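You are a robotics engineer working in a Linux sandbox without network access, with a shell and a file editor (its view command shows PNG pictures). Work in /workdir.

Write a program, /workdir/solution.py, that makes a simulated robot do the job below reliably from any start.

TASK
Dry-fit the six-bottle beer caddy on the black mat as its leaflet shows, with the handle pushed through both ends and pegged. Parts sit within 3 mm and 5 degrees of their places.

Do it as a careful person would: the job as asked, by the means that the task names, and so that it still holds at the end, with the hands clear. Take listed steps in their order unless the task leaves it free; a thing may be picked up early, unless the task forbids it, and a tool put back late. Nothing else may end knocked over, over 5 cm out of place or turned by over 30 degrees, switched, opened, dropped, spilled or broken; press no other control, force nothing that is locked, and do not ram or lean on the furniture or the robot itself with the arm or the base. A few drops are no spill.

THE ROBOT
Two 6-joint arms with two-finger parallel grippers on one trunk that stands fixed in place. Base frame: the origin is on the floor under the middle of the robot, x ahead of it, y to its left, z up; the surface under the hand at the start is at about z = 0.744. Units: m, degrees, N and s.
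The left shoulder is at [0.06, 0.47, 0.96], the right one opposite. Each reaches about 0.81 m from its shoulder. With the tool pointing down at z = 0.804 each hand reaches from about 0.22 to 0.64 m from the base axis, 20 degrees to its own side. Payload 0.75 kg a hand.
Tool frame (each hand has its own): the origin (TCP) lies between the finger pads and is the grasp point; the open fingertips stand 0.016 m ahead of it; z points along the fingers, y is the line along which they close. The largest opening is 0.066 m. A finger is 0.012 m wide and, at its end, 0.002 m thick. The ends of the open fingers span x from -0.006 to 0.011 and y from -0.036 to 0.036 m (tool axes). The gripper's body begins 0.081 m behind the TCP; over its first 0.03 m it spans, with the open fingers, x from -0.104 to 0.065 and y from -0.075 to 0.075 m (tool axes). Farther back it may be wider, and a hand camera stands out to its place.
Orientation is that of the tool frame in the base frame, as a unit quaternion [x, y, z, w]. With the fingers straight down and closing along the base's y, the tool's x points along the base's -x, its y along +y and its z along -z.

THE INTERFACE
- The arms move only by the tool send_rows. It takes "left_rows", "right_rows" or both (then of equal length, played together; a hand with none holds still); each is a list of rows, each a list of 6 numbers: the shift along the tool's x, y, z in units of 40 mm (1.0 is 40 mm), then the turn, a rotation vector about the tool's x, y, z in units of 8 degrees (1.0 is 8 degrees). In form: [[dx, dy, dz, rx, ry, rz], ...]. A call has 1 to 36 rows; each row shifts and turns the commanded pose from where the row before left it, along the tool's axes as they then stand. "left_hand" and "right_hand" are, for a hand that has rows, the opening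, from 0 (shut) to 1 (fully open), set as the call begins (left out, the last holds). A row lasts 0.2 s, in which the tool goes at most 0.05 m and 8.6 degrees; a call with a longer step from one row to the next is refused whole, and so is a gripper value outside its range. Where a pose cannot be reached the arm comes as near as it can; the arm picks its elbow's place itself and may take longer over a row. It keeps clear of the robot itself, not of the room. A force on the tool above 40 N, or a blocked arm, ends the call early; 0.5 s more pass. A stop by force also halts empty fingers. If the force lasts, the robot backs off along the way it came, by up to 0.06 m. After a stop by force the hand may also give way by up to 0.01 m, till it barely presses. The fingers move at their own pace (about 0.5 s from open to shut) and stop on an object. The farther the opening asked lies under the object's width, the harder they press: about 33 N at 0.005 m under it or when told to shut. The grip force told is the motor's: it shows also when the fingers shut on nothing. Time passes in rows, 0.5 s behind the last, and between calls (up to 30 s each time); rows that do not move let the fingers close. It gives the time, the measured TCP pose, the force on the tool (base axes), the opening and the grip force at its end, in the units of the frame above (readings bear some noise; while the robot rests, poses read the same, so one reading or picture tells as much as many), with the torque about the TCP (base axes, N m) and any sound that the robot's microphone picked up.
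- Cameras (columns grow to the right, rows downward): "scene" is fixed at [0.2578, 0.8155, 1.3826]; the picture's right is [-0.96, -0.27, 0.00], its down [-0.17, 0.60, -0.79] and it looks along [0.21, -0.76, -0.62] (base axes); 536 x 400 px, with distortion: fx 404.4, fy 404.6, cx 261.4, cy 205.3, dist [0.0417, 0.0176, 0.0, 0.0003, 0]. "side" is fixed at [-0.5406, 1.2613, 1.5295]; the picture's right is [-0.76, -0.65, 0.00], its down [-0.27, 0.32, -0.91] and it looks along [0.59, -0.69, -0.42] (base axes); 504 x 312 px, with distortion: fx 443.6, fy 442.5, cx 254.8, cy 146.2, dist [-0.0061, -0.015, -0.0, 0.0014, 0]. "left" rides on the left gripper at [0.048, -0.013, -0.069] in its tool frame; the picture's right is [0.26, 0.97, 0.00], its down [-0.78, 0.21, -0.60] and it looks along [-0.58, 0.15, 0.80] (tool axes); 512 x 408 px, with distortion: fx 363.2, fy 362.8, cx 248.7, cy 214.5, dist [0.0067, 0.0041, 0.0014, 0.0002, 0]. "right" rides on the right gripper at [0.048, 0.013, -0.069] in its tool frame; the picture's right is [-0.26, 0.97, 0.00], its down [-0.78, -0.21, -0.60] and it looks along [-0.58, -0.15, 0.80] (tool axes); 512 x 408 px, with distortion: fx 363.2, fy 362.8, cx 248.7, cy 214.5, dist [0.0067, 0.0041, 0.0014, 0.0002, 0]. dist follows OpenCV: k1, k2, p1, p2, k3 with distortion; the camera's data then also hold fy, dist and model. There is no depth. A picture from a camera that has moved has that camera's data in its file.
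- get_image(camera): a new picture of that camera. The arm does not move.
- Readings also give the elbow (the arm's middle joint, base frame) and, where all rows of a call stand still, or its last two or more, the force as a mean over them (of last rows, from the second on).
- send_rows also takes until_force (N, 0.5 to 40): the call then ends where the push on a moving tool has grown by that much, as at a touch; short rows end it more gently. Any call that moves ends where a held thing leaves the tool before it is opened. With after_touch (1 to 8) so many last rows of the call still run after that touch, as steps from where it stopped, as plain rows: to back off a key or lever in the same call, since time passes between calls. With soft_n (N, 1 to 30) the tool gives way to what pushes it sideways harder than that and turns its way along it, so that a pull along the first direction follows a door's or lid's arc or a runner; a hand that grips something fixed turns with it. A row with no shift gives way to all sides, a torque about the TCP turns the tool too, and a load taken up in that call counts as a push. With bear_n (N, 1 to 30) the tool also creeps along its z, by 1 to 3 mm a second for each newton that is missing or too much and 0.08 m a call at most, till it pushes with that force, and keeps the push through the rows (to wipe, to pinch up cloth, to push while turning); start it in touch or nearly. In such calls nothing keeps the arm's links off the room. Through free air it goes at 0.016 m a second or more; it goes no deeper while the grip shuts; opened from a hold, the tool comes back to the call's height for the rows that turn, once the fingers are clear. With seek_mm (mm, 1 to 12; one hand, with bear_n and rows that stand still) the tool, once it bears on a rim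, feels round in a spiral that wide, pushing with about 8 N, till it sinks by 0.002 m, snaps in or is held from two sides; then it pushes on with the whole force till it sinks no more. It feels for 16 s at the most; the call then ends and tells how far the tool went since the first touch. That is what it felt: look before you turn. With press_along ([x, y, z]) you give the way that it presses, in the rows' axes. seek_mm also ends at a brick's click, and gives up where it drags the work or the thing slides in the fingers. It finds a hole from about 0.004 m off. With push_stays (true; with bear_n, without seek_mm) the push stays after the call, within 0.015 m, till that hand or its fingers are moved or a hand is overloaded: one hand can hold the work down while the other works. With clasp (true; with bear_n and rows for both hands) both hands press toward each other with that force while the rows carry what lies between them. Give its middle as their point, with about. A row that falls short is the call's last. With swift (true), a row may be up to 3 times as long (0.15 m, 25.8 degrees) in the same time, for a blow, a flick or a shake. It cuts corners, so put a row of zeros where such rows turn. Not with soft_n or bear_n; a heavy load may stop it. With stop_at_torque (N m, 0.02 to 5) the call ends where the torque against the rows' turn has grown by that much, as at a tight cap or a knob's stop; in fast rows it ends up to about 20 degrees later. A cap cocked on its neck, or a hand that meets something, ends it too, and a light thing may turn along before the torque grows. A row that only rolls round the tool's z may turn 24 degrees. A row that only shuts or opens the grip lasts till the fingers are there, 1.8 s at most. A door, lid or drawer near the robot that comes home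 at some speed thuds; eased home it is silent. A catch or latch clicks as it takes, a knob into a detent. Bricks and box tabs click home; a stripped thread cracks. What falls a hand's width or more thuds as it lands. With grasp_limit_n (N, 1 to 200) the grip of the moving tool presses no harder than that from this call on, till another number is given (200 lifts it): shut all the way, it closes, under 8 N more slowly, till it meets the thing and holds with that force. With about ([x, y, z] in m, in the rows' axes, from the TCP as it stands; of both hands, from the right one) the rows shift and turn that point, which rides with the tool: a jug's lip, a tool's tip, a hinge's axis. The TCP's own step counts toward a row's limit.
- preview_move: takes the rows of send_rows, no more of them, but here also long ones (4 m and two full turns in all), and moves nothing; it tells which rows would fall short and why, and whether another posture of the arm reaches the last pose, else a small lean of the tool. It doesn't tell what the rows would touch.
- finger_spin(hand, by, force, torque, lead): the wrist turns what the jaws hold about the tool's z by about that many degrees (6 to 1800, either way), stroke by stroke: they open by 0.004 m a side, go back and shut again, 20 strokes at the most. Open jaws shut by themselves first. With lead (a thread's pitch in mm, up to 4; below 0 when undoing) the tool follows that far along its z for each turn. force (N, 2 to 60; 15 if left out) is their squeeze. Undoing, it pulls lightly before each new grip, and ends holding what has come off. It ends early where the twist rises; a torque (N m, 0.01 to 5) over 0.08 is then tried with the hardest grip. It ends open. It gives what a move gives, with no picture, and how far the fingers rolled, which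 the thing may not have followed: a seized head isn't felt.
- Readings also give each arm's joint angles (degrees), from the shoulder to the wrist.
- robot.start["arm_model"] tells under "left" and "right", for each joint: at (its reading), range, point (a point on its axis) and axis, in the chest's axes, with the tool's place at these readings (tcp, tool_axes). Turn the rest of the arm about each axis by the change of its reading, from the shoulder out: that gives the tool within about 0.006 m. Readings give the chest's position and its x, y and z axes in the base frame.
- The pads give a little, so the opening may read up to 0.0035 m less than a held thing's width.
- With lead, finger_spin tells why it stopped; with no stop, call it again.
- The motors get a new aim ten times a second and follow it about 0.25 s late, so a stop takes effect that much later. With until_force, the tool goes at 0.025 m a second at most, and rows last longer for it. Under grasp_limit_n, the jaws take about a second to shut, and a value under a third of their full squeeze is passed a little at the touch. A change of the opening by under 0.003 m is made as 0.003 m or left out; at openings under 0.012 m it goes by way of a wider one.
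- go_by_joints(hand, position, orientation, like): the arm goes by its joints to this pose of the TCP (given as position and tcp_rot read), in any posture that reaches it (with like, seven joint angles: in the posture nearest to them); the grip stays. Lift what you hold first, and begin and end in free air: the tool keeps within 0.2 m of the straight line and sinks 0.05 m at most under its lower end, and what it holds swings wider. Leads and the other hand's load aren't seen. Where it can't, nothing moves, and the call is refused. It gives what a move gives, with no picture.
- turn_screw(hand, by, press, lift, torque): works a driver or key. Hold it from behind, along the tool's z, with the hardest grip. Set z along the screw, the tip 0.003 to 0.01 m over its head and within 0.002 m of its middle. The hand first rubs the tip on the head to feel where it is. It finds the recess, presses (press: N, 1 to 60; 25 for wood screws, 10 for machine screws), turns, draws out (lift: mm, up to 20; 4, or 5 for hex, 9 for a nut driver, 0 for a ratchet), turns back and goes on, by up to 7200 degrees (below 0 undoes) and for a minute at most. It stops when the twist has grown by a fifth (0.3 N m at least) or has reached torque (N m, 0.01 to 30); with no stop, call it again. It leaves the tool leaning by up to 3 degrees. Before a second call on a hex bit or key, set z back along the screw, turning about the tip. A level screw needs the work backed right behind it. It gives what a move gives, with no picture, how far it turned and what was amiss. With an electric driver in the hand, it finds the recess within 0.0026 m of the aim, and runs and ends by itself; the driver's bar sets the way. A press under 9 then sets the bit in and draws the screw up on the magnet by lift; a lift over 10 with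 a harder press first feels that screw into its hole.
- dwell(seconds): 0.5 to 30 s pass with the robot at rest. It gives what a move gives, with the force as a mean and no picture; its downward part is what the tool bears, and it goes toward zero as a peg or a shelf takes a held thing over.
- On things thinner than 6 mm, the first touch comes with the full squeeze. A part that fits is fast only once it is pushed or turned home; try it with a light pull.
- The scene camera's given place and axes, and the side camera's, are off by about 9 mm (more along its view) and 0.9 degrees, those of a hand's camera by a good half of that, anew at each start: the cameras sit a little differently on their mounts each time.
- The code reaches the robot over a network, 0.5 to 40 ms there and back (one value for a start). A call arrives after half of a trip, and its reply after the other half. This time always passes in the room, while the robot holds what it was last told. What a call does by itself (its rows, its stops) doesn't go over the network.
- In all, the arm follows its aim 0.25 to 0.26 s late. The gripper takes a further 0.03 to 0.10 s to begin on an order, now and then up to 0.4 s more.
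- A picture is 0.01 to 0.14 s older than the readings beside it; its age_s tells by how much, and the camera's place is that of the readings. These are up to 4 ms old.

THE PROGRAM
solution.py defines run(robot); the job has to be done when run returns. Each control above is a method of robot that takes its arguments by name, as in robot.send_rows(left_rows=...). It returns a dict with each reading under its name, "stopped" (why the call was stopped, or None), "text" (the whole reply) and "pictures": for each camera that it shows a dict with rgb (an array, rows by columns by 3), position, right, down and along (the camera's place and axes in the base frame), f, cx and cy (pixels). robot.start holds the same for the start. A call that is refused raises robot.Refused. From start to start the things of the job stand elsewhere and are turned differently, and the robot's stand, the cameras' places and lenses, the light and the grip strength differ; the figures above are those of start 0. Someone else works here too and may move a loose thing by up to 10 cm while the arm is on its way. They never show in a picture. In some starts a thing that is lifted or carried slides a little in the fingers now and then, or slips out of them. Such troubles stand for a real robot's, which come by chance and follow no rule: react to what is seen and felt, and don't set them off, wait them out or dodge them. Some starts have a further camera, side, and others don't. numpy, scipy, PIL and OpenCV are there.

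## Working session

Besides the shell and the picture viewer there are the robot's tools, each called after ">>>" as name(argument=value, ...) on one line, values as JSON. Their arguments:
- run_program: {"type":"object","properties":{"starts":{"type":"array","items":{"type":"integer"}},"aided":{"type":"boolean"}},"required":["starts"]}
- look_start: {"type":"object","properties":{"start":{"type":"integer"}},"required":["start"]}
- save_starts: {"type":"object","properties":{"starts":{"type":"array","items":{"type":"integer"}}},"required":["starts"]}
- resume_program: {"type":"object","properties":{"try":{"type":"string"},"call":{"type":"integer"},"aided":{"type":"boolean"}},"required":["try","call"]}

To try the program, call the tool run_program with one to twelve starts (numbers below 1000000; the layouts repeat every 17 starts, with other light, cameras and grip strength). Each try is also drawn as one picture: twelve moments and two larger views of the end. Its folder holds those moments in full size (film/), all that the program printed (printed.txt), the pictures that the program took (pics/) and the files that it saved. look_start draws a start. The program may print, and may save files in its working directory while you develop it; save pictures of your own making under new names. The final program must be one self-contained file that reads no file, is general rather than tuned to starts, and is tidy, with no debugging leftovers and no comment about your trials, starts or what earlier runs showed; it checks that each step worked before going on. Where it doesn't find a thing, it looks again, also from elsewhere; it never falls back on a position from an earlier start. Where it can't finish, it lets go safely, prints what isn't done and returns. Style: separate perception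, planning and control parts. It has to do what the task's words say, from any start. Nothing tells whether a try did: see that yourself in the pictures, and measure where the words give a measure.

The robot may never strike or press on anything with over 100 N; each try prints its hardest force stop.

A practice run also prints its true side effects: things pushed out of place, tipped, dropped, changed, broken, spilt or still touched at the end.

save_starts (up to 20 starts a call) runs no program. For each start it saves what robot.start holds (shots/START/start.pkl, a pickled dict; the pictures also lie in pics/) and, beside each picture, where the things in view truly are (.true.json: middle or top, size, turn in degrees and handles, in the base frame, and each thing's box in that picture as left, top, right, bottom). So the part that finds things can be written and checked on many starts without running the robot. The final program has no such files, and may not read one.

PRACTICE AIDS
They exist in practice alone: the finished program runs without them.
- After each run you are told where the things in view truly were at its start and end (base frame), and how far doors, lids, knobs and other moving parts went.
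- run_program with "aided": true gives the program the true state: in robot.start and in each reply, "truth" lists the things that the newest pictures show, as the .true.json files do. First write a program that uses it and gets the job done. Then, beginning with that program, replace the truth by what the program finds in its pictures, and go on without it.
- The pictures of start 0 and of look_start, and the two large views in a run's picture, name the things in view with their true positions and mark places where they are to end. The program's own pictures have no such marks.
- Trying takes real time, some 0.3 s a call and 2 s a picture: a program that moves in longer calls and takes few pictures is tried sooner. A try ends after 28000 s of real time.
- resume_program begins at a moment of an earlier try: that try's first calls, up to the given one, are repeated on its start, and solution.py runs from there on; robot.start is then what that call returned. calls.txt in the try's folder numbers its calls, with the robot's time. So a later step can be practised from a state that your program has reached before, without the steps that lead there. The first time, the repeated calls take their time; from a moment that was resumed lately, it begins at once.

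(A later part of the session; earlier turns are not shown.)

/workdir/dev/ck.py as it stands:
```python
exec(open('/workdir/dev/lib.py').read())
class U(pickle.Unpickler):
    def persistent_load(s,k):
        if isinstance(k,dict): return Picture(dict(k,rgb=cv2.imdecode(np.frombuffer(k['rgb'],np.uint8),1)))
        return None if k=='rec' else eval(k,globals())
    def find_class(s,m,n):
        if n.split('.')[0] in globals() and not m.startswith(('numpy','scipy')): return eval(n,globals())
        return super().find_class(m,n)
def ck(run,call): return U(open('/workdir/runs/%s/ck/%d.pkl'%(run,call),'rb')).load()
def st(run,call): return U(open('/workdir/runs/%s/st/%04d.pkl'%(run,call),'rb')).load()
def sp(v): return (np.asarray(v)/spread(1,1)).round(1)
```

```bash
cd /workdir && cat src/l_crew.py src/e_track.py
```

```text
# ---------------------------------------------------------------- control: both arms and the cameras

class Crew:
    """Takes pictures and moves the arms, keeping each out of the other's way."""

    RESTS = np.array([20, -22, 108, 0, 80, 20]) * DEG

    def __init__(self, robot, world):
        self.robot, self.world = robot, world
        self.drives = {hand: Drive(robot, world, hand) for hand in world.hands.values()}

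    def look(self, name, recent=None):
        sighting = Sighting(self.world, name, Picture(self.robot.get_image(camera=name)["pictures"][name]))
        sighting.absorb()
        if name in HANDS:
            sighting.review(recent)
        return sighting

    def space(self, hand, opening=None, others=None):
        part = self.world.held(hand)
        return Space(self.world, hand, opening, part and (part, part.value), others=others)

    def sweep(self, hand, tools, opening=None):
        """The room that an arm and its load take in some tool poses."""
        part = self.world.held(hand)
        return ([Space.arm_of(hand, q, opening) for q in hand.linkage.joints(tools)]
                + ([part.shape.boxes.at(tool @ part.value).grown(8 * MM) for tool in tools] if part else []))

    def rest(self, hand):
        if norm(hand.q - self.RESTS) > 0.1:
            space = self.space(hand)
            self.drives[hand].travel(space, space.route(hand.q, self.RESTS))

    def go(self, hand, q, opening=None, further=()):
        """Brings an arm to joint angles. The other, if it is idle, first makes room for that and for further tool poses."""
        other = self.world.other(hand)
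        room = self.sweep(hand, np.array([hand.linkage.tool(q), *further]), opening)
        if not self.world.held(other) and Space.arm_of(other).clearance(Boxes.join(room), 0.02) < 0.01:
            self.rest(other)
        space = self.space(hand, opening and max(opening, hand.opening))
        try:
            corners = space.route(hand.q, q, patience=150)
        except NoWay:
            if not self.world.held(other):
                self.rest(other)
            space = self.space(hand, opening and max(opening, hand.opening))
            corners = space.route(hand.q, q)
        self.drives[hand].travel(space, corners, opening)

    def post(self, watcher, question, others=(), used=()):
        """The posture from which an idle arm answers a question best, clear of further boxes."""
        opening, watcher.opening = watcher.opening, FULL_OPEN
        try:
            space = self.space(watcher, others=[Space.arm_of(self.world.other(watcher)), *others])
            return Lookout(self.world, watcher, used).best(space, question)[0]
        finally:
            watcher.opening = opening

    def stand(self, watcher, q):
        if norm(watcher.q - q) > DEG or watcher.opening < FULL_OPEN - 5 * MM:
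            self.go(watcher, q, FULL_OPEN)

    def inspect(self, part, used=()):
        """Looks closely, with an idle hand, at where a part is thought to be."""
        at = part.pose @ frame(place=part.shape.middle)
        for watcher in sorted(self.world.idle(), key=lambda hand: norm(hand.linkage.shoulder - at[:3, 3])):
            with suppress(NoWay):
                with doubting(self.world, part):
                    q = self.post(watcher, Question(self.world, part, (part.parent, at, spread(1, np.inf))), used=used)
                self.stand(watcher, q)
                return self.look(watcher.name, part)
        raise NoWay(f"the {part.kind.name} cannot be looked at")


class Search:
    """Makes sure that the loose parts are where they are thought to be, and finds those that are not."""

    def __init__(self, crew, sightings=()):
        self.crew, self.world, self.sightings = crew, crew.world, list(sightings)

    def check(self, part):
        used = []
        while not part.lost and abs(part.sureness) < 1 and len(used) < 3:
            part.trust = np.maximum(part.trust, 0)
            self.sightings.append(self.crew.inspect(part, used))
            used.append(self.world.cameras[self.sightings[-1].name].pose[:3, 3])
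        if part.trust[0] < 1 or part.sureness < 0:
            self.world.lose(part)
        else:
            part.trust = np.maximum(part.trust, 1)

    def sweep(self, unseen):
        views = [(*Lookout(self.world, hand).widest(self.crew.space(hand, FULL_OPEN), unseen), hand) for hand in self.world.idle()]
        _, q, hand = max(views, key=lambda view: view[0])
        self.crew.stand(hand, q)
        return self.crew.look(hand.name)

    def seek(self, part):
        """Follows the best guess until two cameras from different sides bear it out."""
        if all(sighting.name in HANDS for sighting in self.sightings):
            self.sightings += [self.crew.look(name) for name in self.world.cameras if name not in HANDS]
        unseen, refuted, used, best = Unseen(self.world, part.pose[:3, 3]), [], [], (0, 0, None)
        for sighting in self.sightings:
            unseen.strike(sighting)
        for _ in range(14):
            finder = Finder(self.world, self.sightings, refuted)
            pose, score = finder.best(part)
            witnesses, deniers = finder.witnesses(part, pose)
            if deniers > 1:
                witnesses = []
            best = max(best, (len(witnesses), score, pose), key=lambda guess: guess[:2])
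            sights = unit(np.reshape(witnesses, (-1, 3)) - pose[:3, 3])
            if np.min(sights @ sights.T, initial=1) < np.cos(15 * DEG):
                best = (2, score, pose)
                break
            if norm(pose[:3, 3] - part.pose[:3, 3]) > 0.03:
                used = []
            if score > 20 and len(used) < 3 and deniers < 2:
                part.reset(pose, spread(3, 3))
                self.sightings.append(self.crew.inspect(part, used + witnesses))
                used.append(self.world.cameras[self.sightings[-1].name].pose[:3, 3])
            else:
                refuted += [pose[:3, 3]] if score > 20 else []
                self.sightings.append(self.sweep(unseen))
            unseen.strike(self.sightings[-1])
        if best[0]:
            part.reset(best[2], spread(1.5, 3 if part.kind is PEG else 1))
            part.lost, part.trust[:] = False, (1, 0)
            self.check(part)
        part.sought = part.lost

    def run(self, parts):
        self.world.searching = True
        try:
            for part in parts:
                self.check(part)
            for part in sorted(parts, key=lambda each: -each.shape.radius):
                if part.lost:
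                    self.seek(part)
        finally:
            self.world.searching = False


# ---------------------------------------------------------------- perception: matching edges

class Evidence:
    """How much edge (pixels) of a body a picture should show, and which share of it is there beyond chance.

    Both are given for all edges, and then for those that tell the body's place along each of its axes."""

    def __init__(self, amount=np.zeros(4), found=np.zeros(4)):
        self.amount, self.found = amount, found
        self.support = found / np.maximum(amount, 1e-6)

    def __add__(self, other):
        return Evidence(self.amount + other.amount, self.found + other.found)

    @property
    def margin(self):
        return self.found - 0.25 * self.amount

    @property
    def votes(self):
        """What it adds to the trust in the body."""
        return np.r_[self.margin[0] / 30, (self.found[1:] - 0.15 * self.amount[1:]) / 10]

    @property
    def against(self):
        return self.votes.min() < -0.4


class Sighting:
    """One picture, set against what the world is believed to be."""

    def __init__(self, world, name, picture):
        self.world, self.belief, self.picture, self.name = world, world.belief, picture, name
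        self.camera = world.cameras[name]
        self.rng = np.random.default_rng(0)
        self.play = {body: self.belief.cov[body.slot, body.slot].copy() for body in world.bodies}
        self.evidence, self.refound = {}, []

    def solids(self):
        """What can be seen: (frame, shape, pose) of the bodies and the fingers, and the boxes of the arms."""
        solids = [(body, body.shape, body.pose) for body in self.world.present()]
        screens = [PEEPHOLE.at(body.pose) for body in self.world.present() if body.kind is PANEL]
        for hand in self.world.hands.values():
            solids += [(hand, shape, pose) for shape, pose in hand.fingers()]
            if hand is not self.camera.parent:
                screens.append(hand.boxes())
            else:
                screens += [roots.at(hand.pose @ shift(y=side * hand.opening / 2)) for side, roots in FINGER_ROOTS.items()]
        return solids, Boxes.join(screens)

    def stretches(self, frames, firm=None, spacing=12, margin=3):
        """The visible edges of some frames, with how each error moves their pixels.

        Firm edges are those that the body's own play leaves in place; firm=None takes all."""
        lens, picture, eye = self.camera.lens, self.picture, self.camera.pose
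        picture.set_lens(lens.value)
        solids, screens = self.solids()
        wanted = [k for k, solid in enumerate(solids) if solid[0] in frames]
        seen = Stretches(picture, eye, [solid[1:] for solid in solids], wanted, screens, spacing, margin)
        pull = picture.flow(local(eye, seen.point)) @ eye[:3, :3].T
        pull = np.concatenate([pull, np.cross(seen.point[:, None], pull)], 2)
        flow, own = np.zeros((len(pull), 2, len(self.belief.cov))), self.camera.motion()
        still, axis = np.ones(len(pull), bool), np.ones((len(pull), 4))
        for k in np.unique(seen.owner):
            body, mine = solids[k][0], seen.owner == k
            flow[mine] = pull[mine] @ (body.motion() - own)
            rows = np.einsum("ni,nij->nj", seen.normal[mine], pull[mine]) @ adjoint(body.pose)
            axis[mine, 1:] = unit(rows[:, :3]) ** 2
            if body in self.play and body.root is not body:
                still[mine] = np.sum(rows @ self.play[body] * rows, 1) < 2.0 ** 2
        flow[:, :, lens.slot] = np.dstack([seen.pixel - picture.centre, np.tile(np.eye(2), (len(pull), 1, 1))])
        seen.add(flow=flow, rows=np.einsum("ni,nij->nj", seen.normal, flow), firm=still, axis=axis,
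                 plainness=np.array([solid[1].plainness for solid in solids])[seen.owner],
                 edge=seen.edge + 1000 * seen.owner, owner=np.array([frames.index(solids[k][0]) for k in seen.owner], int))
        if firm is not None:
            seen.keep(still == firm)
        return seen

    def worth(self, seen, trust=1.0):
        """The weight of each stretch: those of one edge share its bias."""
        trust = trust * np.minimum(seen.length / 10, 1) * np.where(seen.crowded(), 0.15, 1)
        _, edge = np.unique(seen.edge, return_inverse=True)
        scale = self.picture.focal[0] / norm(seen.point - self.camera.pose[:3, 3])
        bias = (0.3 if self.name in HANDS else 1.5) ** 2 + (0.2 * MM * scale) ** 2
        return trust / (0.4 ** 2 + bias * np.bincount(edge, trust)[edge] / 2)

    def search(self, frames, firm, start, blur):
        """The correction that lays the edges best on those of the picture; None if there is no need to search."""
        seen = self.stretches(frames, None if firm else firm, spacing=20, margin=-25 if blur > 3 else 0)
        seen.keep(self.rng.permutation(len(seen))[:260])
        leading = seen.firm | (not firm)
        if leading.sum() < 2:
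            return None
        used = np.flatnonzero(np.any(seen.flow != 0, (0, 1)))
        values, vectors = np.linalg.eigh(self.belief.cov[np.ix_(used, used)])
        whiten = vectors[:, values > 1e-14] / np.sqrt(values[values > 1e-14])
        root = self.belief.cov[:, used] @ whiten
        moves, across = seen.flow.reshape(-1, len(root)) @ root, seen.rows[leading] @ root
        squares, modes = np.linalg.eigh(2 * across.T @ across / len(across))
        count = min(np.sum(squares > 1.0), 7)
        if count == 0:
            return None
        sizes, modes = np.sqrt(squares[-count:]), modes.T[-count:]
        now, moves = modes @ whiten.T @ start[used], (modes @ moves.T).astype(np.float32)
        layers = self.picture.edges.layers(seen.normal)
        weights, pixels = (seen.length / np.where(leading, 20, 30)).astype(np.float32), seen.pixel.astype(np.float32)

        def score(steps):
            shifted = pixels + (steps.astype(np.float32) @ moves).reshape(len(steps), -1, 2)
            return self.picture.edges.near(shifted, layers, blur) @ weights - 0.15 * np.sum((steps + now) ** 2, 1)

        width = np.ones(count) * 1.3 if blur > 3 else np.minimum(1.2, 3 / sizes)
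        number = int(np.clip(150 * np.prod(np.maximum(width * sizes / blur, 1)), 600, 20000))
        steps = self.rng.normal(size=(number, count)) * width * self.rng.uniform(0.3, 1.2, (number, 1))
        for jitter in (1.2, 0.8, 0.5, 0.3):
            best = steps[np.argsort(-score(steps))[:50]]
            noise = self.rng.normal(size=(1000, count)) * np.minimum(jitter * blur / sizes, 0.4)
            steps = np.vstack([best, np.repeat(best, 20, 0) + noise])
        return start + root @ (steps[np.argmax(score(steps))] @ modes)

    def solve(self, seen, start, sigma):
        """The correction that fits the stretches to the steps that lie about sigma from them."""
        likely = seen.strength * np.exp(-0.5 * ((seen.offset - seen.moved[:, None]) / sigma) ** 2)
        total = likely.sum(1)
        misses = np.sum(likely * seen.offset, 1) / np.maximum(total, 1e-9)
        seen.add(weight=self.worth(seen, total / (total + 0.08)) / max(sigma, 1) ** 2)
        used, _, gain = self.belief.gain(seen.rows, seen.weight)
        step = gain @ (seen.rows[:, used].T @ (seen.weight * (misses + seen.rows @ start)))
        seen.add(moved=seen.rows @ (step - start))
        return step

    def probe(self, frames, firm=None):
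        """The stretches, with the colour steps that lie across them."""
        seen = self.stretches(frames, firm)
        offset, strength = self.picture.steps(seen.pixel, seen.normal, seen.length, 8)
        seen.add(offset=offset, strength=strength, moved=np.zeros(len(seen)))
        return seen

    @staticmethod
    def weigh(seen, count):
        """The evidence for each of the frames."""
        near = np.abs(seen.offset - seen.moved[:, None])
        hit = np.max(seen.strength * np.exp(-0.5 * (near / 1.0) ** 2), 1, initial=0)
        chance = np.sum(seen.strength * ((near > 2.5) & (near < 8)), 1) * 0.2
        amounts = [seen.axis.T * seen.length * (seen.owner == k) for k in range(count)]
        return [Evidence(amount @ seen.plainness, amount @ (hit - chance)) for amount in amounts]

    def lay(self, frames, firm=None):
        """Fits the frames' edges to the picture, and keeps the result as far as the picture bears it out."""
        saved, step = self.belief.save(), np.zeros(len(self.belief.cov))

        def move_to(new):
            self.belief.restore(saved)
            self.belief.correct(new)
            return new

        searched = False
        for blur in (4, 2.5):
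            found = self.search(frames, firm, step, blur)
            if found is not None:
                step, searched = move_to(found), True
        for sigmas in ((2.5, 2, 1.5), (1.5, 1.1, 0.9)):
            seen, start = self.probe(frames, firm), step
            if len(seen) < 2:
                move_to(0 * step)
                return False
            for sigma in sigmas:
                step = self.solve(seen, start, sigma)
            move_to(step)
        for k, evidence in enumerate(self.weigh(seen, len(frames))):
            doubted = evidence.margin < (np.array([10, 5, 5, 5]) if searched and len(frames) == 1 else -3)
            seen.keep((seen.owner != k) | np.all(seen.axis[:, doubted] < 0.3, 1))
        if len(seen) < 2 or sum(self.weigh(seen, len(frames)), Evidence()).margin[0] < (10 if searched else 0):
            move_to(0 * step)
            return False
        move_to(self.solve(seen, start, 0.8))
        self.belief.cov = self.belief.narrowed(seen.rows, seen.weight)
        return True

    def absorb(self):
        """Takes the picture in. While it matches poorly, other ways to lay the edges are tried."""
        saved, tries = self.belief.save(), []
        for _ in range(3):
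            self.belief.restore(saved)
            self.lay_all()
            total = self.total(self.evidence)
            tries.append((total.margin[0], self.belief.save()))
            if total.support[0] > (0.4 if self.name in HANDS else 0.3):
                return
        self.belief.restore(max(tries, key=lambda each: each[0])[1])
        self.assess()

    def lay_all(self):
        """Lays the edges that stand firmly together, and the loose ones body by body, the plainest first."""
        bodies = self.world.present()
        seen = self.stretches(bodies, spacing=25, margin=-10)
        firm, loose = (np.bincount(seen.owner, seen.length * mask, len(bodies)) for mask in (seen.firm, ~seen.firm))
        groups = [(amount / 2, [body], False) for body, amount in zip(bodies, loose)]
        for root in {body.root: None for body in bodies}:
            family = [k for k, body in enumerate(bodies) if (body.root is root and firm[k] > 0) or body.parent is root]
            groups.append((firm[family].sum(), [bodies[k] for k in family], True))
        for amount, frames, still in sorted(groups, key=lambda group: -group[0]):
            if amount > 10:
                self.lay(frames, still)
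        self.assess()

    def assess(self):
        bodies = self.world.present()
        self.evidence = dict(zip(bodies, self.weigh(self.probe(bodies), len(bodies))))
        to_bench = inv(self.world.bench.pose)
        carried = [body.boxes.grown(1.5 * MM) for body in bodies if isinstance(body.parent, Hand)]
        self.eye, self.screens = to_bench @ self.camera.pose, Boxes.join([self.arms(), *carried]).at(to_bench)

    def arms(self):
        fingers = [shape.boxes.at(pose) for hand in self.world.hands.values() for shape, pose in hand.fingers()]
        return Boxes.join([self.solids()[1], *fingers]).grown(1.5 * MM)

    def total(self, bodies):
        return sum((self.evidence[body] for body in bodies), Evidence())

    def regain(self, body):
        """Looks near its last place for a body that is not there, and for what is fitted to it."""
        frames = self.world.family(body)
        saved, before, overall = self.belief.save(), self.total(frames), self.total(self.evidence)
        body.disturb(*body.play())
        if self.lay(frames) and (body.place is not None or body.parent is not self.world.bench or self.world.overlap(body) < 4 * MM):
            self.assess()
            after = self.total(frames)
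            gain = min(after.margin[0] - max(before.margin[0], 0), self.total(self.evidence).margin[0] - overall.margin[0])
            if after.support[0] > (0.27 if after.votes[1] > 2 else 0.35) and not after.against and gain > 15:
                self.refound.append(body)
                return True
        self.belief.restore(saved)
        self.assess()
        return False

    def slide(self, body):
        """Shifts a long part along its length if the picture shows that it ends elsewhere."""
        clue = Clue(self.picture, self.camera.pose, self.arms(), [each for each in self.world.present() if each is not body])
        steps = frame(place=np.outer(np.arange(-50, 51) * 2 * MM, EX))
        scores = clue.score(Marks(body.shape.edges, body.shape.soft, 1200), body.pose @ steps, 2.5)
        if scores.max() < max(scores[48:53].max(), 0) + 25:
            return
        saved, before = self.belief.save(), self.evidence[body]
        body.value = body.value @ steps[np.argmax(scores)]
        body.disturb(spread((5, 0.5, 0.5), 0.3))
        self.lay([body])
        self.assess()
        after = self.evidence[body]
        if after.support[0] > 0.3 and after.votes[:2].sum() > before.votes[:2].sum() + 1 and not after.against:
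            self.refound.append(body)
        else:
            self.belief.restore(saved)
            self.assess()

    def roll(self, handle):
        """Turns the handle about its length if the picture shows its bores on the other two faces."""
        before, quarter = self.evidence[handle].found[0], frame(rx(90 * DEG))
        handle.relabel(quarter)
        self.assess()
        if self.evidence[handle].found[0] < before + 15:
            handle.relabel(inv(quarter))
            self.assess()

    def regain_parts(self, recent):
        free = [part for part in self.evidence if part.kind and (part.place is None or part.kind is PANEL or part is recent)]
        for part in sorted(free, key=lambda each: self.evidence[each].margin[0]):
            if self.evidence[part].against:
                self.regain(part)
        return self.total(self.evidence).margin[0]

    def review(self, recent=None):
        """Looks again for the parts that can shift, or for the whole caddy, if the picture speaks against them."""
        caddy, saved = self.total(self.world.family(self.world.floor)), self.belief.save()
        margin = self.regain_parts(recent)
        if caddy.margin[0] < 0.08 * caddy.amount[0] - 10:
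            unmoved = self.belief.save()
            self.belief.restore(saved)
            self.assess()
            if not self.regain(self.world.floor) or self.regain_parts(recent) < margin + 30:
                self.belief.restore(unmoved)
                self.assess()
        if recent in self.evidence and recent.may_slide:
            self.slide(recent)
            if recent.kind is HANDLE:
                self.roll(recent)
        for body, evidence in self.evidence.items():
            body.trust = np.full(2, 0.5) if body in self.refound else np.clip(body.trust + evidence.votes[:2], -1, 3)
```

```bash
cd /workdir && cat dev/trace.py dev/ex6.py dev/k.sh dev/lg.sh; cat dev/ed.py
```

```text
# ---- development tracing (appended to solution.py for practice runs only)
import time,pickle,os,traceback,functools,sys
np.set_printoptions(precision=2,suppress=True,linewidth=200)
LOG=open('log.txt','w');T0=time.time();STATE={'depth':0,'pic':0}
def say(*a): print('%4d %5.0f '%(STATE['rec'].n if 'rec' in STATE else 0,time.time()-T0)+'  '*STATE['depth']+' '.join(map(str,a)),file=LOG,flush=True)
class Rec:
    def __init__(s,robot,n=0): s.robot=robot;s.start=robot.start;s.Refused=robot.Refused;s.n=n;s.wait=0;s.last=robot.start;STATE['rec']=s
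    def __getattr__(s,n):
        if n.startswith('__'): raise AttributeError(n)
        def f(**k):
            t=time.time();r=getattr(s.robot,n)(**k);s.wait+=time.time()-t;s.n+=1
            if n!='get_image':
                s.last=r
                odd=[l for l in r['text'].split('\n') if l.strip() and not l.startswith(('clock','left_','right_','chest')) and 'joints allow' not in l and 'stops so far' not in l]
                if odd or r['stopped']: say('TEXT',odd,r['stopped'])
            return r
        return f
    def __reduce__(s): return (int,())
def nm(b): return b.name if isinstance(b,Hand) else b.kind.name.replace(' ','_')+str(STATE['world'].parts(b.kind).index(b)) if getattr(b,'kind',None) else 'fix'
def sp(v): return (np.asarray(v)/spread(1,1)).round(1)
def wrap(cls,name,before=None,after=None):
    f=getattr(cls,name)
    @functools.wraps(f)
    def g(self,*a,**k):
        if before: say(name,before(self,*a,**k));STATE['depth']+=1
        try: r=f(self,*a,**k)
        except Trouble as e: say(name,'TROUBLE',e);raise
        finally:
            if before: STATE['depth']-=1
        if after:
            m=after(self,r,*a,**k)
            if m is not None: say(name+' ->',m)
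        return r
    setattr(cls,name,g)
def overlay(S,label):
    W=S.world;st=S.stretches(W.present()+list(W.hands.values()));s=2
    im=cv2.resize(S.picture.rgb[...,::-1].astype(np.uint8),None,fx=s,fy=s,interpolation=cv2.INTER_CUBIC)
    for i in range(len(st.pixel)):
        t=st.normal[i,::-1]*[1,-1]*st.length[i]*0.2
        a,b=[tuple(np.round((((st.pixel[i]+k*t)+0.5)*s-0.5)*16).astype(int)) for k in(1,-1)]
        cv2.line(im,a,b,(0,255,0),1,cv2.LINE_AA,4)
    cv2.putText(im,label,(4,30),0,1,(0,255,255),2);os.makedirs('ov',exist_ok=True);cv2.imwrite('ov/%s.jpg'%label,im)
def ev(S): return ' '.join('%s %d/%.2f%s'%(nm(b),e.amount[0],e.support[0],'!' if e.against else '') for b,e in S.evidence.items() if e.amount[0]>60 and b.kind)
def after_look(c,S,name,*a):
    overlay(S,'%04d_%s'%(STATE['rec'].n,name));W=c.world;held=[W.held(h) for h in W.hands.values() if W.held(h)]
    return name+' '+ev(S)+''.join(' | inhand %s'%inhand(p) for p in held)
def inhand(p):
    G=inv(p.value);return '%s'%sp(gap(STATE.get('grip',G)@frame(place=PAD),G@frame(place=PAD)))
def hdesc(h,pose):
    T=pose@h.grip;return '%s c%s tilt %.0f head %.0f q%s cost %.1f'%(h.hand.name,(apply(h.grip,PAD)/MM).round(0),np.arccos(-T[2,2])/DEG,np.arctan2(T[1,2],T[0,2])/DEG,(h.hand.linkage.joints(T)/DEG).round(0),h.cost)
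def st_arm(d,pose=None):
    n=d.hand.name;r=STATE['rec'].last;e='' if pose is None else 'err %s %.1f'%(((d.hand.pose[:3,3]-pose[:3,3])/MM).round(1),norm(gap(pose,d.hand.pose)[3:])/DEG)
    return '%s %s lead %s F %s w %.1f'%(n,e,((d.linkage.joints(d.aim)-d.hand.parent.read)/DEG),np.round(r[n+'_contact_force']),r[n+'_gripper_width']*1000)
wrap(Crew,'look',None,after_look)
wrap(Sighting,'regain',None,lambda S,r,b,*a:(overlay(S,'%04d_regain'%STATE['rec'].n),nm(b),r)[1:])
wrap(Drive,'travel',None,lambda d,r,space,c,*a:'%d corners q%s '%(len(c),(c[-1]/DEG).round(0))+st_arm(d,d.linkage.tool(c[-1])))
wrap(Drive,'glide',None,lambda d,r,poses,*a,**k:st_arm(d,poses[-1]))
wrap(Drive,'settle',lambda d,pose,at,tol,*a:sp(gap(np.eye(4),inv(at)@pose@inv(d.hand.pose)@at)),lambda d,r,pose,at,tol,*a:(sp(gap(np.eye(4),inv(at)@pose@inv(d.hand.pose)@at))))
wrap(Drive,'grip',None,lambda d,r,*a,**k:st_arm(d))
def _take(H,h): STATE['grip']=h.grip;return nm(H.part)+' '+hdesc(h,H.part.pose)
wrap(Handling,'take',_take,lambda H,r,h:r and inhand(H.part))
def _fit(H,h): STATE['grip']=h.twin@STATE.get('grip',h.grip);return nm(H.part)+' fitting %.1f '%h.fitting.cost+hdesc(h,h.fitting.outline()[-1]@h.twin)
wrap(Handling,'fit',_fit,lambda H,r,h:(sp(gap(H.place,H.part.value)),'floor',sp(gap(H.world.mat.pose@ON_MAT,H.world.floor.pose))))
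wrap(Handling,'line_up',lambda H,f,s:'',lambda H,r,f,s:'doubt %.2f'%H.question(f,s).doubt())
wrap(Handling,'stroke',lambda H,f,s:'',lambda H,r,f,s:r)
wrap(Handling,'remainder',None,lambda H,r,f,s:'%.1f of %.1f astray %.1f off %s'%(r[0]/MM,s.slack/MM,r[1]/MM,sp(gap(f.seat(s.mate)@s.path[-1],H.part.pose))))
wrap(Handling,'back_out',lambda H,f:'');wrap(Handling,'put_down',lambda H:'');wrap(Handling,'approach',None,lambda H,r,h:'REPLAN' if r is None else None)
def onb(T): b=inv(STATE['world'].bench.pose)@T;return '%s x%s z%s'%((b[:3,3]/MM+[552,-2,740]).round(0),b[:3,0].round(2),b[:3,2].round(2))
wrap(Search,'seek',lambda S,p:nm(p),lambda S,r,p:(p.lost,onb(p.pose)))
wrap(Search,'sweep',lambda S,u:'%.0f'%u.odds.sum())
wrap(Crew,'inspect',lambda C,p,*a:nm(p)+' trust %s'%p.trust,lambda C,r,p,*a:'trust %s'%p.trust)
wrap(Finder,'best',None,lambda F,r,p:'%s score %.0f wit %d %s'%(onb(r[0]),r[1],len(F.witnesses(p,r[0])[0]),[tuple(int(v[0]) for v in c.weigh(Marks(p.shape.edges,p.shape.soft,300),r[0][None],1.5,p.kind.red)) for c in F.clues]))
wrap(Job,'recover',lambda J:'');wrap(Job,'adopt',None,lambda J,r,p,pl:(nm(p),r,sp(misfit(J.world,p,pl)[0])) if norm(misfit(J.world,p,pl)[0][:3])<.1 else None)
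def _slide(S,b): STATE['pre']=b.pose
_sl=Sighting.slide
def _slide(S,b):
    p=b.pose;_sl(S,b)
    if not np.array_equal(p,b.pose): say('regain slide True',nm(b),sp(gap(p,b.pose)))
Sighting.slide=_slide
wrap(Planner,'plan',None,lambda P,r:[(h.hand.name,round(float(h.cost),1)) for h in r])
wrap(Handling,'drag',lambda H,h,t:h.name,lambda H,r,h,t:('floor',sp(gap(H.world.mat.pose@ON_MAT,H.world.floor.pose))))
def _send(d,r,aims,*a,**k):
    p=d.world.held(d.hand)
    with open('joints.pkl','ab') as f: pickle.dump((STATE['rec'].n,d.hand.name,np.array([d.linkage.joints(x) for x in aims]),d.hand.parent.read,d.lead.way,d.lead.terms(d.hand.parent.read,d.lead.way),STATE['rec'].last['clock'],STATE['rec'].last[d.hand.name+'_contact_force'],sys._getframe(2).f_locals.get('free')),f)
wrap(Drive,'send',None,_send)
wrap(Lookout,'best',None,lambda L,r,*a,**k:'%s promise %.2f'%(L.hand.name,r[1]))
def dump(obj,path,keep=None):
    os.makedirs(os.path.dirname(path),exist_ok=True)
    known={id(Hand.Joints):'Hand.Joints'}
    for k,v in list(globals().items()):
        if isinstance(v,(Kind,Shape)) and k.isupper() or isinstance(v,type) and v.__module__==Kind.__module__: known[id(v)]=k
        if isinstance(v,Kind) and k.isupper():
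            known[id(v.shape)]=k+'.shape'
            for i,p in enumerate(v.places): known[id(p)]='%s.places[%d]'%(k,i)
    for i,v in enumerate(RACKS): known[id(v)]='RACKS[%d]'%i
    class P(pickle.Pickler):
        def persistent_id(s,o):
            if isinstance(o,Rec): return 'rec'
            if id(o) in known: return known[id(o)]
            if isinstance(o,Sighting): return 'None'
            if isinstance(o,Picture):
                t=o.told;rgb=o.rgb if o is keep else 0*o.rgb
                return dict(rgb=cv2.imencode('.png',rgb.astype(np.uint8))[1].tobytes(),f=o.given[0,0],fy=o.given[0,1],cx=o.given[1,0],cy=o.given[1,1],dist=o.dist,right=t[:3,0],down=t[:3,1],along=t[:3,2],position=t[:3,3])
    P(open(path,'wb')).dump(obj)
def checkpoint(obj,label):
    n=STATE['rec'].n;say('CHECKPOINT',label,n);dump(obj,'ck/%d.pkl'%n)
_look=Crew.look
def _look2(C,name,recent=None):
    STATE['recent']=recent;return _look(C,name,recent)
Crew.look=_look2
_abs=Sighting.absorb
def _abs2(S):
    if 'world' in STATE: dump((S.world,S.name,S.picture,STATE.get('recent')),'st/%04d.pkl'%STATE['rec'].n,S.picture)
    return _abs(S)
Sighting.absorb=_abs2
def unpersist(k):
    if isinstance(k,dict): return Picture(dict(k,rgb=cv2.imdecode(np.frombuffer(k['rgb'],np.uint8),1)))
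    return STATE.get('rec') if k=='rec' else eval(k,globals())
def restore(path):
    class U(pickle.Unpickler):
        def persistent_load(s,k): return unpersist(k)
    return U(open(path,'rb')).load()
def run(robot):
    cfg=eval(open('/workdir/dev/cfg').read());R=Rec(robot,cfg.get('call',0))
    try:
        if cfg.get('run'):
            J,first=restore('/workdir/runs/%s/ck/%d.pkl'%(cfg['run'],cfg['call']));J.sightings=[]
        else: J,first=Job(R),0
        STATE['world']=J.world;steps=J.steps();persist=Job.persist
        def traced(J,*step):
            k=next((k for k,s in enumerate(steps) if s is not None and len(s)==len(step) and all(a is b or a==b if not isinstance(a,np.ndarray) else a is b for a,b in zip(s[:4],step))),None)
            if k is not None: checkpoint((J,k),'%d %s'%(k,step[1].name if len(step)>1 else step[0].__name__))
            return persist(J,*step)
        Job.persist=traced;Job.steps=lambda J:steps[first:cfg.get('until',99)]
        J.run()
        for p in J.world.fitted(): say('END',nm(p),sp(gap(p.place,p.value) if p.kind is not FLOOR else gap(J.world.mat.pose@ON_MAT,p.pose)),'trust %s'%p.trust)
    except Exception: traceback.print_exc()
    print('calls',R.n,'wait %.0f total %.0f'%(R.wait,time.time()-T0))
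#!/bin/bash
# k.sh run [from] [to] : key lines of the log
W=${W:-150} /workdir/dev/lg.sh $1 $2 $3 | grep -v "TEXT ..stops so far[^,]*, the hardest at [0-9]* N.. None\|glide TROUBLE\|send TROUBLE" | grep "TROUBLE\| fit \|remainder\|adopt\|take [a-z]\|seek\|CHECK\|TEXT\|regain.*True\|END" | sed "s/remainder ->/rem/; s/fitting /f/; s/ of [0-9.]* astray/ a/; s/^ *\([0-9]*\) *[0-9]* */\1 /"
#!/bin/bash
# lg.sh run [from] [to] : condensed log
f=$(ls -d /workdir/runs/$1*/ | head -1)log.txt
awk -v a=${2:-0} -v b=${3:-99999} '$1>=a && $1<=b' $f | sed 's/ lead \[[^]]*\]//; s/np.True_/T/; s/np.False_/F/; s/array//g; s/  */ /g' | cut -c1-${W:-190}
def sub(p,*pairs):
    p='/workdir/'+p;s=open(p).read()
    for a,b in zip(pairs[::2],pairs[1::2]):
        assert a in s,(p,a)
        s=s.replace(a,b)
    open(p,'w').write(s)
def between(p,a,b,new):
    p='/workdir/'+p;s=open(p).read();i=s.index(a);j=s.index(b,i+1) if b else len(s)
    open(p,'w').write(s[:i]+new+s[j:])
```

```bash
cd /workdir && cat dev/t_drift.py; cat runs/023_start35/printed.txt; python3 dev/t_drift.py 023_start35 SHORT 0 2>&1 | awk 'NR%6==1' | head -40; python3 dev/t_drift.py 023_start35 SHORT 1 2>&1 | awk 'NR%6==1' | head -40
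```

```text
exec(open('/workdir/dev/ck.py').read())
run,kind,k=sys.argv[1],eval(sys.argv[2]),int(sys.argv[3]);last=None
for f in sorted(glob.glob('runs/%s/st/*.pkl'%run)):
    W,name,pic,b=st(run,int(f[-8:-4]));p=W.parts(kind)[k]
    if p.place is None: continue
    g=sp(gap(p.place,p.value));sd=sp(np.sqrt(np.diag(W.belief.cov)[p.slot]))
    if last is None or np.abs(g-last).max()>1: print(f[-8:-4],name,g,sd,p.trust);last=g
Trouble: the handle does not go in
Trouble: the handle does not go in
Not done: one short divider sits 6.7 mm and 2.9 degrees off; one peg sits 3.4 mm and 0.1 degrees off
calls 989 wait 397 total 1027
0661 left [ 0.2  1.   0.1  0.5  0.1 -0.4] [0.2 0.2 0.2 0.5 0.1 0.1] [3. 3.]
0661 left [ 0.4  1.4  0.2  0.7  0.1 -0.1] [0.2 0.2 0.2 0.5 0.1 0.1] [3. 3.]
```

```bash
cd /workdir && sed -n 1,234p src/b_shape.py | grep -n "class \|def \|self\.[a-z_]* *[,=]" | head -90; cat src/j_look.py
```

```text
5:class Prism:
8:    def __init__(self, axes, outline, low, high, holes=()):
9:        self.axes = np.eye(3)[["xyz".index(a) for a in axes]]
10:        self.low, self.high = low * MM, high * MM
11:        self.loops = []
17:        self.a = np.vstack(self.loops)
18:        self.d = np.vstack([np.roll(loop, -1, 0) - loop for loop in self.loops])
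20:    def covers(self, uv):
26:    def distance(self, points):
29:        along = np.clip(np.sum(rel * self.d, 2) / np.sum(self.d ** 2, 1), 0, 1)
36:    def entry(self, eye, points):
51:    def edges(self):
64:class Taper:
67:    def __init__(self, first, second):
68:        self.corners = np.array([*first, *second], float) * MM
70:        self.faces = [[k, (k + 1) % n, n + (k + 1) % n, n + k] for k in range(n)]
74:                            for face, middle in zip(self.faces, middles)])
75:        self.normals = normals * np.sign(np.sum(normals * (middles - self.corners.mean(0)), 1))[:, None]
76:        self.offsets = np.sum(self.normals * middles, 1)
78:    def distance(self, points):
79:        return np.max(points @ self.normals.T - self.offsets, 1)
81:    def entry(self, eye, points):
87:    def edges(self):
88:        n, c, out = len(self.corners) // 2, self.corners, self.normals
94:class Boxes:
97:    def __init__(self, poses, halves):
98:        self.poses, self.halves = poses, halves
101:    def spanning(*bounds):
107:    def around(prism):
112:    def join(sets):
117:    def at(self, poses):
118:        return Boxes(np.asarray(poses)[..., None, :, :] @ self.poses, self.halves)
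120:    def grown(self, margin):
121:        return Boxes(self.poses, self.halves + margin)
123:    def bounds(self, margin=0.0):
127:    def clearance(self, other, enough):
145:    def separation(a, half_a, b, half_b, enough):
163:    def entry(self, eye, points):
174:class Shape:
177:    def __init__(self, prisms, marks=(), rounded=False, boxes=None):
178:        self.prisms = prisms
179:        self.boxes = boxes or Boxes.join([Boxes.around(p) for p in prisms])
181:        self.low, self.high = edges[:, :2].min((0, 1)), edges[:, :2].max((0, 1))
182:        self.middle, self.radius = (self.low + self.high) / 2, norm(self.high - self.low) / 2
185:        self.edges = np.vstack([edges, *marks])
187:        self.soft = (bend > (0.6 if rounded else 0.85)) & (np.arange(len(bend)) < len(edges))
188:        self.plainness = 0.7 if rounded else 1.0  # how much of its outline a picture can be expected to show
190:    def creased(self, edges):
198:    def distance(self, points):
201:    def entry(self, eye, points):
212:def mirrored(half):
217:def oblong(u0, u1, v0, v1):
221:def block(x0, x1, y0, y1, z0, z1):
225:def circle(u, v, radius, corners=16):
230:def ring_mark(x, y, z, radius):


# ---------------------------------------------------------------- planning: where to look from

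class Question:
    """How a frame stands against others. Each term is another frame, a pose, and the tolerance in its axes."""

    def __init__(self, world, frame_, *terms):
        self.world, self.frame, self.terms = world, frame_, terms
        self.point = terms[0][1][:3, 3]
        roots = [each.root for each in (frame_, *[term[0] for term in terms]) if isinstance(each, Body)]
        self.bodies = [body for body in world.present() if body.root in roots and norm(body.pose[:3, 3] - self.point) < 0.35]

    def doubt(self, cov=None):
        """What is open of the answer, as a share of the tolerance."""
        rows = np.vstack([self.frame.against(other, at) / tolerance[:, None] for other, at, tolerance in self.terms])
        variances = np.sum(rows @ (self.world.belief.cov if cov is None else cov) * rows, 1)
        return np.sum(variances ** 2) ** 0.25


@contextmanager
def supposing(world, hand, q):
    """Lets the world be, for a while, as if the arm stood at these joint angles."""
    saved, read = world.belief.save(), hand.parent.read
    hand.move(hand.reading_for(q))
    try:
        yield
    finally:
        world.belief.restore(saved)
        hand.parent.read = read


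@contextmanager
def doubting(world, part):
    """Lets the world be, for a while, as if a part were only roughly known."""
    saved, lost, part.lost = world.belief.save(), part.lost, False
    part.disturb(spread(4, 4))
    try:
        yield
    finally:
        world.belief.restore(saved)
        part.lost = lost


class Lookout:
    """Finds the posture from which a hand's camera tells the most."""

    def __init__(self, world, hand, used=()):
        """used: places of cameras whose lines of sight are to be avoided."""
        self.world, self.hand, self.camera, self.used = world, hand, world.cameras[hand.name], used
        self.rng = np.random.default_rng()

    def eyes(self, point, ranges, number=8000):
        """Camera poses all around a point that look at it."""
        sights = unit(self.rng.normal(size=(number, 3)))
        sights[:, 2] = 0.1 - np.abs(sights[:, 2])
        along = unit(sights + self.rng.normal(0, 0.12, (number, 3)))
        right = unit(np.cross(along, self.rng.normal(size=(number, 3))))
        return frame(np.stack([right, np.cross(along, right), along], 2), point - sights * self.rng.uniform(*ranges, (number, 1)))

    def postures(self, space, eyes, point, count):
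        """Free postures for some of the camera poses, rather those that are near the point and have it in plain sight."""
        q = self.hand.linkage.joints(eyes @ inv(self.camera.value))
        fresh = np.all([unit(eyes[:, :3, 3] - point) @ unit(place - point) < np.cos(28 * DEG) for place in self.used], 0)
        rows = np.flatnonzero((self.hand.linkage.leeway(q) > 4 * DEG) & fresh)[:1200]
        rows = rows[space.clearance(q[rows]) >= 0.8 * space.SAFE]
        screens = Boxes.join([Space.arm_of(self.world.other(self.hand), margin=0), *[body.boxes for body in self.world.present()]])
        places = eyes[rows, :3, 3]
        ends = point + 0.02 * unit(places - point)
        hidden = [screens.entry(place, end[None])[0] < 1 for place, end in zip(places[:300], ends)]
        costs = (space.length(self.hand.q, q[rows]) * 0.5 + 4 * norm(places - point) + self.rng.exponential(0.4, len(rows)))[:300]
        return q[rows[np.argsort(costs + 0.7 * np.array(hidden))[:count]]]

    def promise(self, question):
        """The doubt that a picture from the present posture would leave."""
        sighting = Sighting(self.world, self.hand.name, self.world.pictures[self.hand.name])
        seen = sighting.stretches(question.bodies, spacing=24, margin=15)
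        if len(seen) < 3:
            return question.doubt()
        return question.doubt(self.world.belief.narrowed(seen.rows, sighting.worth(seen, 0.7)))

    def best(self, space, question):
        """The best posture for a question, and the doubt that it leaves."""
        may_stay = space.clearance(self.hand.q) >= 0.6 * space.SAFE and not self.used
        found = [(np.log(self.promise(question)), self.hand.q)] if may_stay else []
        eyes = self.eyes(question.point, (0.13, 0.38))
        for count in (20, 12):
            for q in self.postures(space, eyes, question.point, count):
                effort = 0.1 + 0.15 * space.length(self.hand.q, q)
                with supposing(self.world, self.hand, q):
                    found.append((np.log(self.promise(question)) + effort, q))
            if not found:
                raise NoWay("there is no place to look from")
            found.sort(key=lambda each: each[0])
            steps = self.rng.normal(size=(150, 6)) * spread(25, 8)
            eyes = self.hand.linkage.tool(found[0][1]) @ self.camera.value @ frame(Rotation.from_rotvec(steps[:, 3:]).as_matrix(), steps[:, :3])
        return found[0][1], np.exp(found[0][0])

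    def widest(self, space, unseen):
        """The posture that shows the most of what has not been seen yet, and how much that is."""
        found = [(0, self.hand.q)]
        for point in self.rng.choice(unseen.points, 6, p=unseen.odds / unseen.odds.sum()):
            for q in self.postures(space, self.eyes(point, (0.25, 0.42), 1500), point, 5):
                shown = unseen.shown(self.world.pictures[self.hand.name], self.hand.linkage.tool(q) @ self.camera.value, self.hand, q)
                found.append((unseen.odds @ shown / (1 + 0.3 * space.length(self.hand.q, q)), q))
        return max(found, key=lambda each: each[0])


class Unseen:
    """The spots of the bench where a lost part may still be."""

    def __init__(self, world, last):
        self.world = world
        x, y = grid(np.arange(-0.3, 0.17, 0.03), np.arange(-0.43, 0.6, 0.03))
        above = apply(world.bench.pose, np.c_[x, y, np.full(len(x), 0.4)])
        self.things = Boxes.join([TABLE.at(world.bench.pose), *[body.boxes for body in world.present()]])
        drops = np.array([min(self.things.entry(point, point[None] - 0.5 * EZ)[0], 0.8) for point in above])
        self.points = above - np.outer(0.5 * drops - 10 * MM, EZ)
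        self.odds = 1 + 8 * np.exp(-0.5 * (norm((self.points - last)[:, :2]) / 0.1) ** 2)

    def shown(self, picture, eye, hand, q):
        """Which spots a hand's camera has in plain sight."""
        points = local(eye, self.points)
        screens = Boxes.join([self.things, *[FINGERS[side].boxes.at(hand.linkage.tool(q) @ shift(y=side * FULL_OPEN / 2)) for side in FINGERS]])
        near = picture.inside(picture.project(points), 15) & (points[:, 2] > 0.05) & (norm(points) < 0.55)
        near[near] = np.isinf(screens.entry(eye[:3, 3], self.points[near]))
        return near

    def strike(self, sighting):
        if sighting.name in HANDS:
            eye, hand = self.world.bench.pose @ sighting.eye, self.world.hands[sighting.name]
            q = hand.linkage.joints(eye @ inv(sighting.camera.value))
            self.odds[self.shown(sighting.picture, eye, hand, q)] *= 0.15
```

```bash
cd /workdir && grep -n "END" runs/023_start35/log.txt | cut -c1-150; ls runs/023_start35/st | tail -3; ls runs/023_start35/st | wc -l; W=220 dev/lg.sh 023_start35 960 1000
```

```text
506: 989  1027 END floor0 [16.7 -7.9  0.2  0.1  0.  -6.5] trust [3. 3.]
507: 989  1027 END end_panel0 [-0.1 -0.6  0.7 -0.  -0.   0. ] trust [3. 3.]
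508: 989  1027 END end_panel1 [ 0.2 -0.1  0.3 -0.1 -0.2  0.3] trust [3. 3.]
509: 989  1027 END long_divider0 [ 1.8 -0.4  0.3 -0.5 -0.3 -0.2] trust [3.   2.04]
510: 989  1027 END short_divider0 [-0.2  8.4 -0.4  2.9 -0.6 -0. ] trust [2.86 2.71]
511: 989  1027 END short_divider1 [-0.   0.3  0.3  0.3  0.1  0.1] trust [3. 3.]
512: 989  1027 END red_slat0 [ 0.7 -0.1  1.1  0.4 -0.2 -0.3] trust [3. 3.]
513: 989  1027 END red_slat1 [ 0.2 -0.1  1.   0.1 -0.1 -0. ] trust [3. 3.]
514: 989  1027 END pale_slat0 [ 0.5 -0.   1.  -0.6 -0.2  0. ] trust [3. 3.]
515: 989  1027 END pale_slat1 [ 0.4  0.1  1.   0.3 -0.1 -0.3] trust [3. 3.]
516: 989  1027 END pale_slat2 [ 0.2 -0.   1.4  0.2 -0.  -0.1] trust [3. 3.]
517: 989  1027 END pale_slat3 [ 0.1 -0.1  0.9  3.6 -0.   0.1] trust [3. 3.]
518: 989  1027 END top_rail0 [-0.1 -0.1  0.5 -0.1 -0.   0. ] trust [3. 3.]
519: 989  1027 END top_rail1 [ 0.6 -0.5  0.4  0.2 -0.1  0. ] trust [3. 3.]
520: 989  1027 END handle0 [-2.5  0.2 -0.1  0.5 -0.3 -0.5] trust [2.57 3.  ]
521: 989  1027 END peg0 [-3.4  0.2  0.6  0.  -0.1  0. ] trust [3.   1.51]
522: 989  1027 END peg1 [-2.2  0.  -0.4  0.3 -0.2 -0. ] trust [3. 3.]
0981.pkl
0984.pkl
0987.pkl
126
 961 995 travel -> 4 corners q[ 65. 49. 43. -65. 52. -148.] right err [-2.1 -1.6 -1.5] 0.3 F [ -7. -12. 0.] w 65.5
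 962 997 look -> right floor0 207/0.57 end_panel0 164/0.54 end_panel1 623/0.61 long_divider0 535/0.58 short_divider0 314/0.30 short_divider1 427/0.62 red_slat0 389/0.64 pale_slat1 383/0.40 pale_slat3 451/0.65 top_rail0 5
 963 998 glide -> left err [-0.7 -0.2 -1.2] 0.4 F [-14. 4. -1.] w 13.3
 964 999 look -> right floor0 207/0.59 end_panel0 164/0.51 end_panel1 623/0.60 long_divider0 536/0.57 short_divider0 315/0.31 short_divider1 427/0.63 red_slat0 401/0.62 pale_slat1 354/0.38 pale_slat3 452/0.66 top_rail0 5
 965 1000 regain -> ('peg1', True)
 965 1000 look -> left end_panel0 264/0.66 end_panel1 291/0.42 peg1 411/0.59 | inhand [-0.4 0.1 -0.5 -0.3 -3.3 -0.5]
 965 1001 best -> right promise 3.13
 967 1005 travel -> 3 corners q[ 61. 56. 33. -34. 51. 104.] right err [-0.6 0.6 1.4] 0.6 F [-2. -2. 3.] w 65.5
 968 1006 look -> right floor0 244/0.63 end_panel1 1366/0.59 long_divider0 190/0.55! red_slat0 137/0.45 pale_slat1 165/0.51 pale_slat3 179/0.76 top_rail0 477/0.70 top_rail1 174/0.71 handle0 329/0.87 peg1 319/0.70 | inhan
 968 1006 settle [-1.2 3.1 2.3 1.5 0.4 0.6]
 972 1008 settle -> [1.7 0.9 0.5 1.1 0.4 0. ]
 972 1008 line_up -> doubt 2.29
 972 1008 stroke 
 973 1011 glide -> left err [0.3 1.3 3.6] 0.5 F [20. -7. 1.] w 13.3
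 974 1012 look -> right floor0 246/0.62 end_panel1 1410/0.59 long_divider0 147/0.89 red_slat0 159/0.59 pale_slat1 176/0.59 pale_slat3 192/0.72 top_rail0 490/0.68 top_rail1 174/0.70 handle0 310/0.85 peg1 273/0.68 | inhand
 974 1012 remainder -> 3.3 of 4.0 astray 0.6 off [-0.1 0.2 3.3 0.5 -0.1 0.2]
 974 1012 stroke -> True
 974 1012 stroke 
 975 1013 glide -> left err [ 1.1 0.9 -1.3] 0.2 F [ 3. -2. 3.] w 13.3
 976 1014 look -> right floor0 246/0.61 end_panel1 1413/0.58 long_divider0 147/0.88 red_slat0 160/0.65 pale_slat1 176/0.58 pale_slat3 192/0.69 top_rail0 491/0.67 top_rail1 174/0.72 handle0 302/0.82 peg1 219/0.57 | inhand
 976 1014 remainder -> -1.8 of 3.0 astray 1.3 off [-0.9 1.2 -1.8 -0.4 -0.1 0.2]
 976 1014 stroke -> True
 976 1014 stroke 
 977 1015 glide -> left err [ 1.5 1.5 -0.5] 0.3 F [ 4. -1. 2.] w 13.3
 978 1016 look -> right floor0 246/0.62 end_panel1 1415/0.58 long_divider0 147/0.88 red_slat0 160/0.59 pale_slat1 175/0.52 pale_slat3 204/0.70 top_rail0 491/0.68 top_rail1 174/0.72 handle0 305/0.85 peg1 216/0.59 | inhand
 978 1016 remainder -> -0.3 of 4.0 astray 2.4 off [-1.2 1.9 -0.3 0.4 -0.2 0.3]
 978 1016 stroke -> True
 979 1016 grip -> left F [-16. 6. -1.] w 43.3
 980 1017 glide -> left err [0.1 1.9 0.4] 0.5 F [ 6. -3. -5.] w 43.3
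 981 1018 look -> right floor0 246/0.63 end_panel1 1419/0.58 long_divider0 147/0.88 red_slat0 160/0.65 pale_slat1 175/0.63 pale_slat3 204/0.70 top_rail0 491/0.66 top_rail1 186/0.71 handle0 294/0.83 peg1 266/0.64
 981 1018 fit -> (([-2.4, 1. , -0.6, -0.5, -0.2, -0. ]), 'floor', ([16.7, -8. , 0.1, 0.1, 0.1, -6.6]))
 981 1018 adopt -> ('peg1', T, ([-2.4, 1. , -0.6, -0.5, -0.2, -0. ]))
 981 1018 CHECKPOINT 18 inspect 981
 981 1018 inspect end_panel1 trust [3. 3.]
 981 1018 best -> left promise 0.30
 983 1020 travel -> 3 corners q[10. 58. 55. 85. 97. -2.] left err [-0.7 0.7 1.8] 0.4 F [-0. -1. 5.] w 65.9
 984 1021 look -> left floor0 152/0.71 end_panel0 355/0.76 end_panel1 1556/0.46 red_slat0 100/0.43 red_slat1 129/0.57 pale_slat0 174/0.61 pale_slat1 91/0.51 pale_slat3 66/0.56 top_rail0 299/0.59 top_rail1 796/0.59 handle
 984 1021 inspect -> trust [3. 3.]
 984 1021 inspect end_panel0 trust [3. 3.]
 984 1022 best -> right promise 0.34
 986 1024 travel -> 5 corners q[ 5. 46. 89. 89. 90. -31.] right err [-0.4 -0.5 2.4] 0.3 F [-11. -2. 6.] w 65.5
 987 1025 look -> right floor0 149/0.56 end_panel0 1620/0.51 end_panel1 323/0.42 red_slat0 112/0.41 red_slat1 114/0.76 pale_slat0 122/0.65 pale_slat1 108/0.55 pale_slat3 77/0.52 top_rail0 288/0.61 top_rail1 722/0.58 hand
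 987 1025 inspect -> trust [3. 3.]
 988 1026 travel -> 2 corners q[ 20. -22. 108. 0. 80. 20.] left err [-0.9 -0.1 0.3] 0.4 F [ 8. -2. 5.] w 65.9
 989 1027 travel -> 2 corners q[ 20. -22. 108. 0. 80. 20.] right err [0. 0.4 1.9] 0.4 F [9. 2. 6.] w 65.5
 989 1027 END floor0 [16.7 -7.9 0.2 0.1 0. -6.5] trust [3. 3.]
 989 1027 END end_panel0 [-0.1 -0.6 0.7 -0. -0. 0. ] trust [3. 3.]
 989 1027 END end_panel1 [ 0.2 -0.1 0.3 -0.1 -0.2 0.3] trust [3. 3.]
 989 1027 END long_divider0 [ 1.8 -0.4 0.3 -0.5 -0.3 -0.2] trust [3. 2.04]
 989 1027 END short_divider0 [-0.2 8.4 -0.4 2.9 -0.6 -0. ] trust [2.86 2.71]
 989 1027 END short_divider1 [-0. 0.3 0.3 0.3 0.1 0.1] trust [3. 3.]
 989 1027 END red_slat0 [ 0.7 -0.1 1.1 0.4 -0.2 -0.3] trust [3. 3.]
 989 1027 END red_slat1 [ 0.2 -0.1 1. 0.1 -0.1 -0. ] trust [3. 3.]
 989 1027 END pale_slat0 [ 0.5 -0. 1. -0.6 -0.2 0. ] trust [3. 3.]
 989 1027 END pale_slat1 [ 0.4 0.1 1. 0.3 -0.1 -0.3] trust [3. 3.]
 989 1027 END pale_slat2 [ 0.2 -0. 1.4 0.2 -0. -0.1] trust [3. 3.]
 989 1027 END pale_slat3 [ 0.1 -0.1 0.9 3.6 -0. 0.1] trust [3. 3.]
 989 1027 END top_rail0 [-0.1 -0.1 0.5 -0.1 -0. 0. ] trust [3. 3.]
 989 1027 END top_rail1 [ 0.6 -0.5 0.4 0.2 -0.1 0. ] trust [3. 3.]
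 989 1027 END handle0 [-2.5 0.2 -0.1 0.5 -0.3 -0.5] trust [2.57 3. ]
 989 1027 END peg0 [-3.4 0.2 0.6 0. -0.1 0. ] trust [3. 1.51]
 989 1027 END peg1 [-2.2 0. -0.4 0.3 -0.2 -0. ] trust [3. 3.]
```

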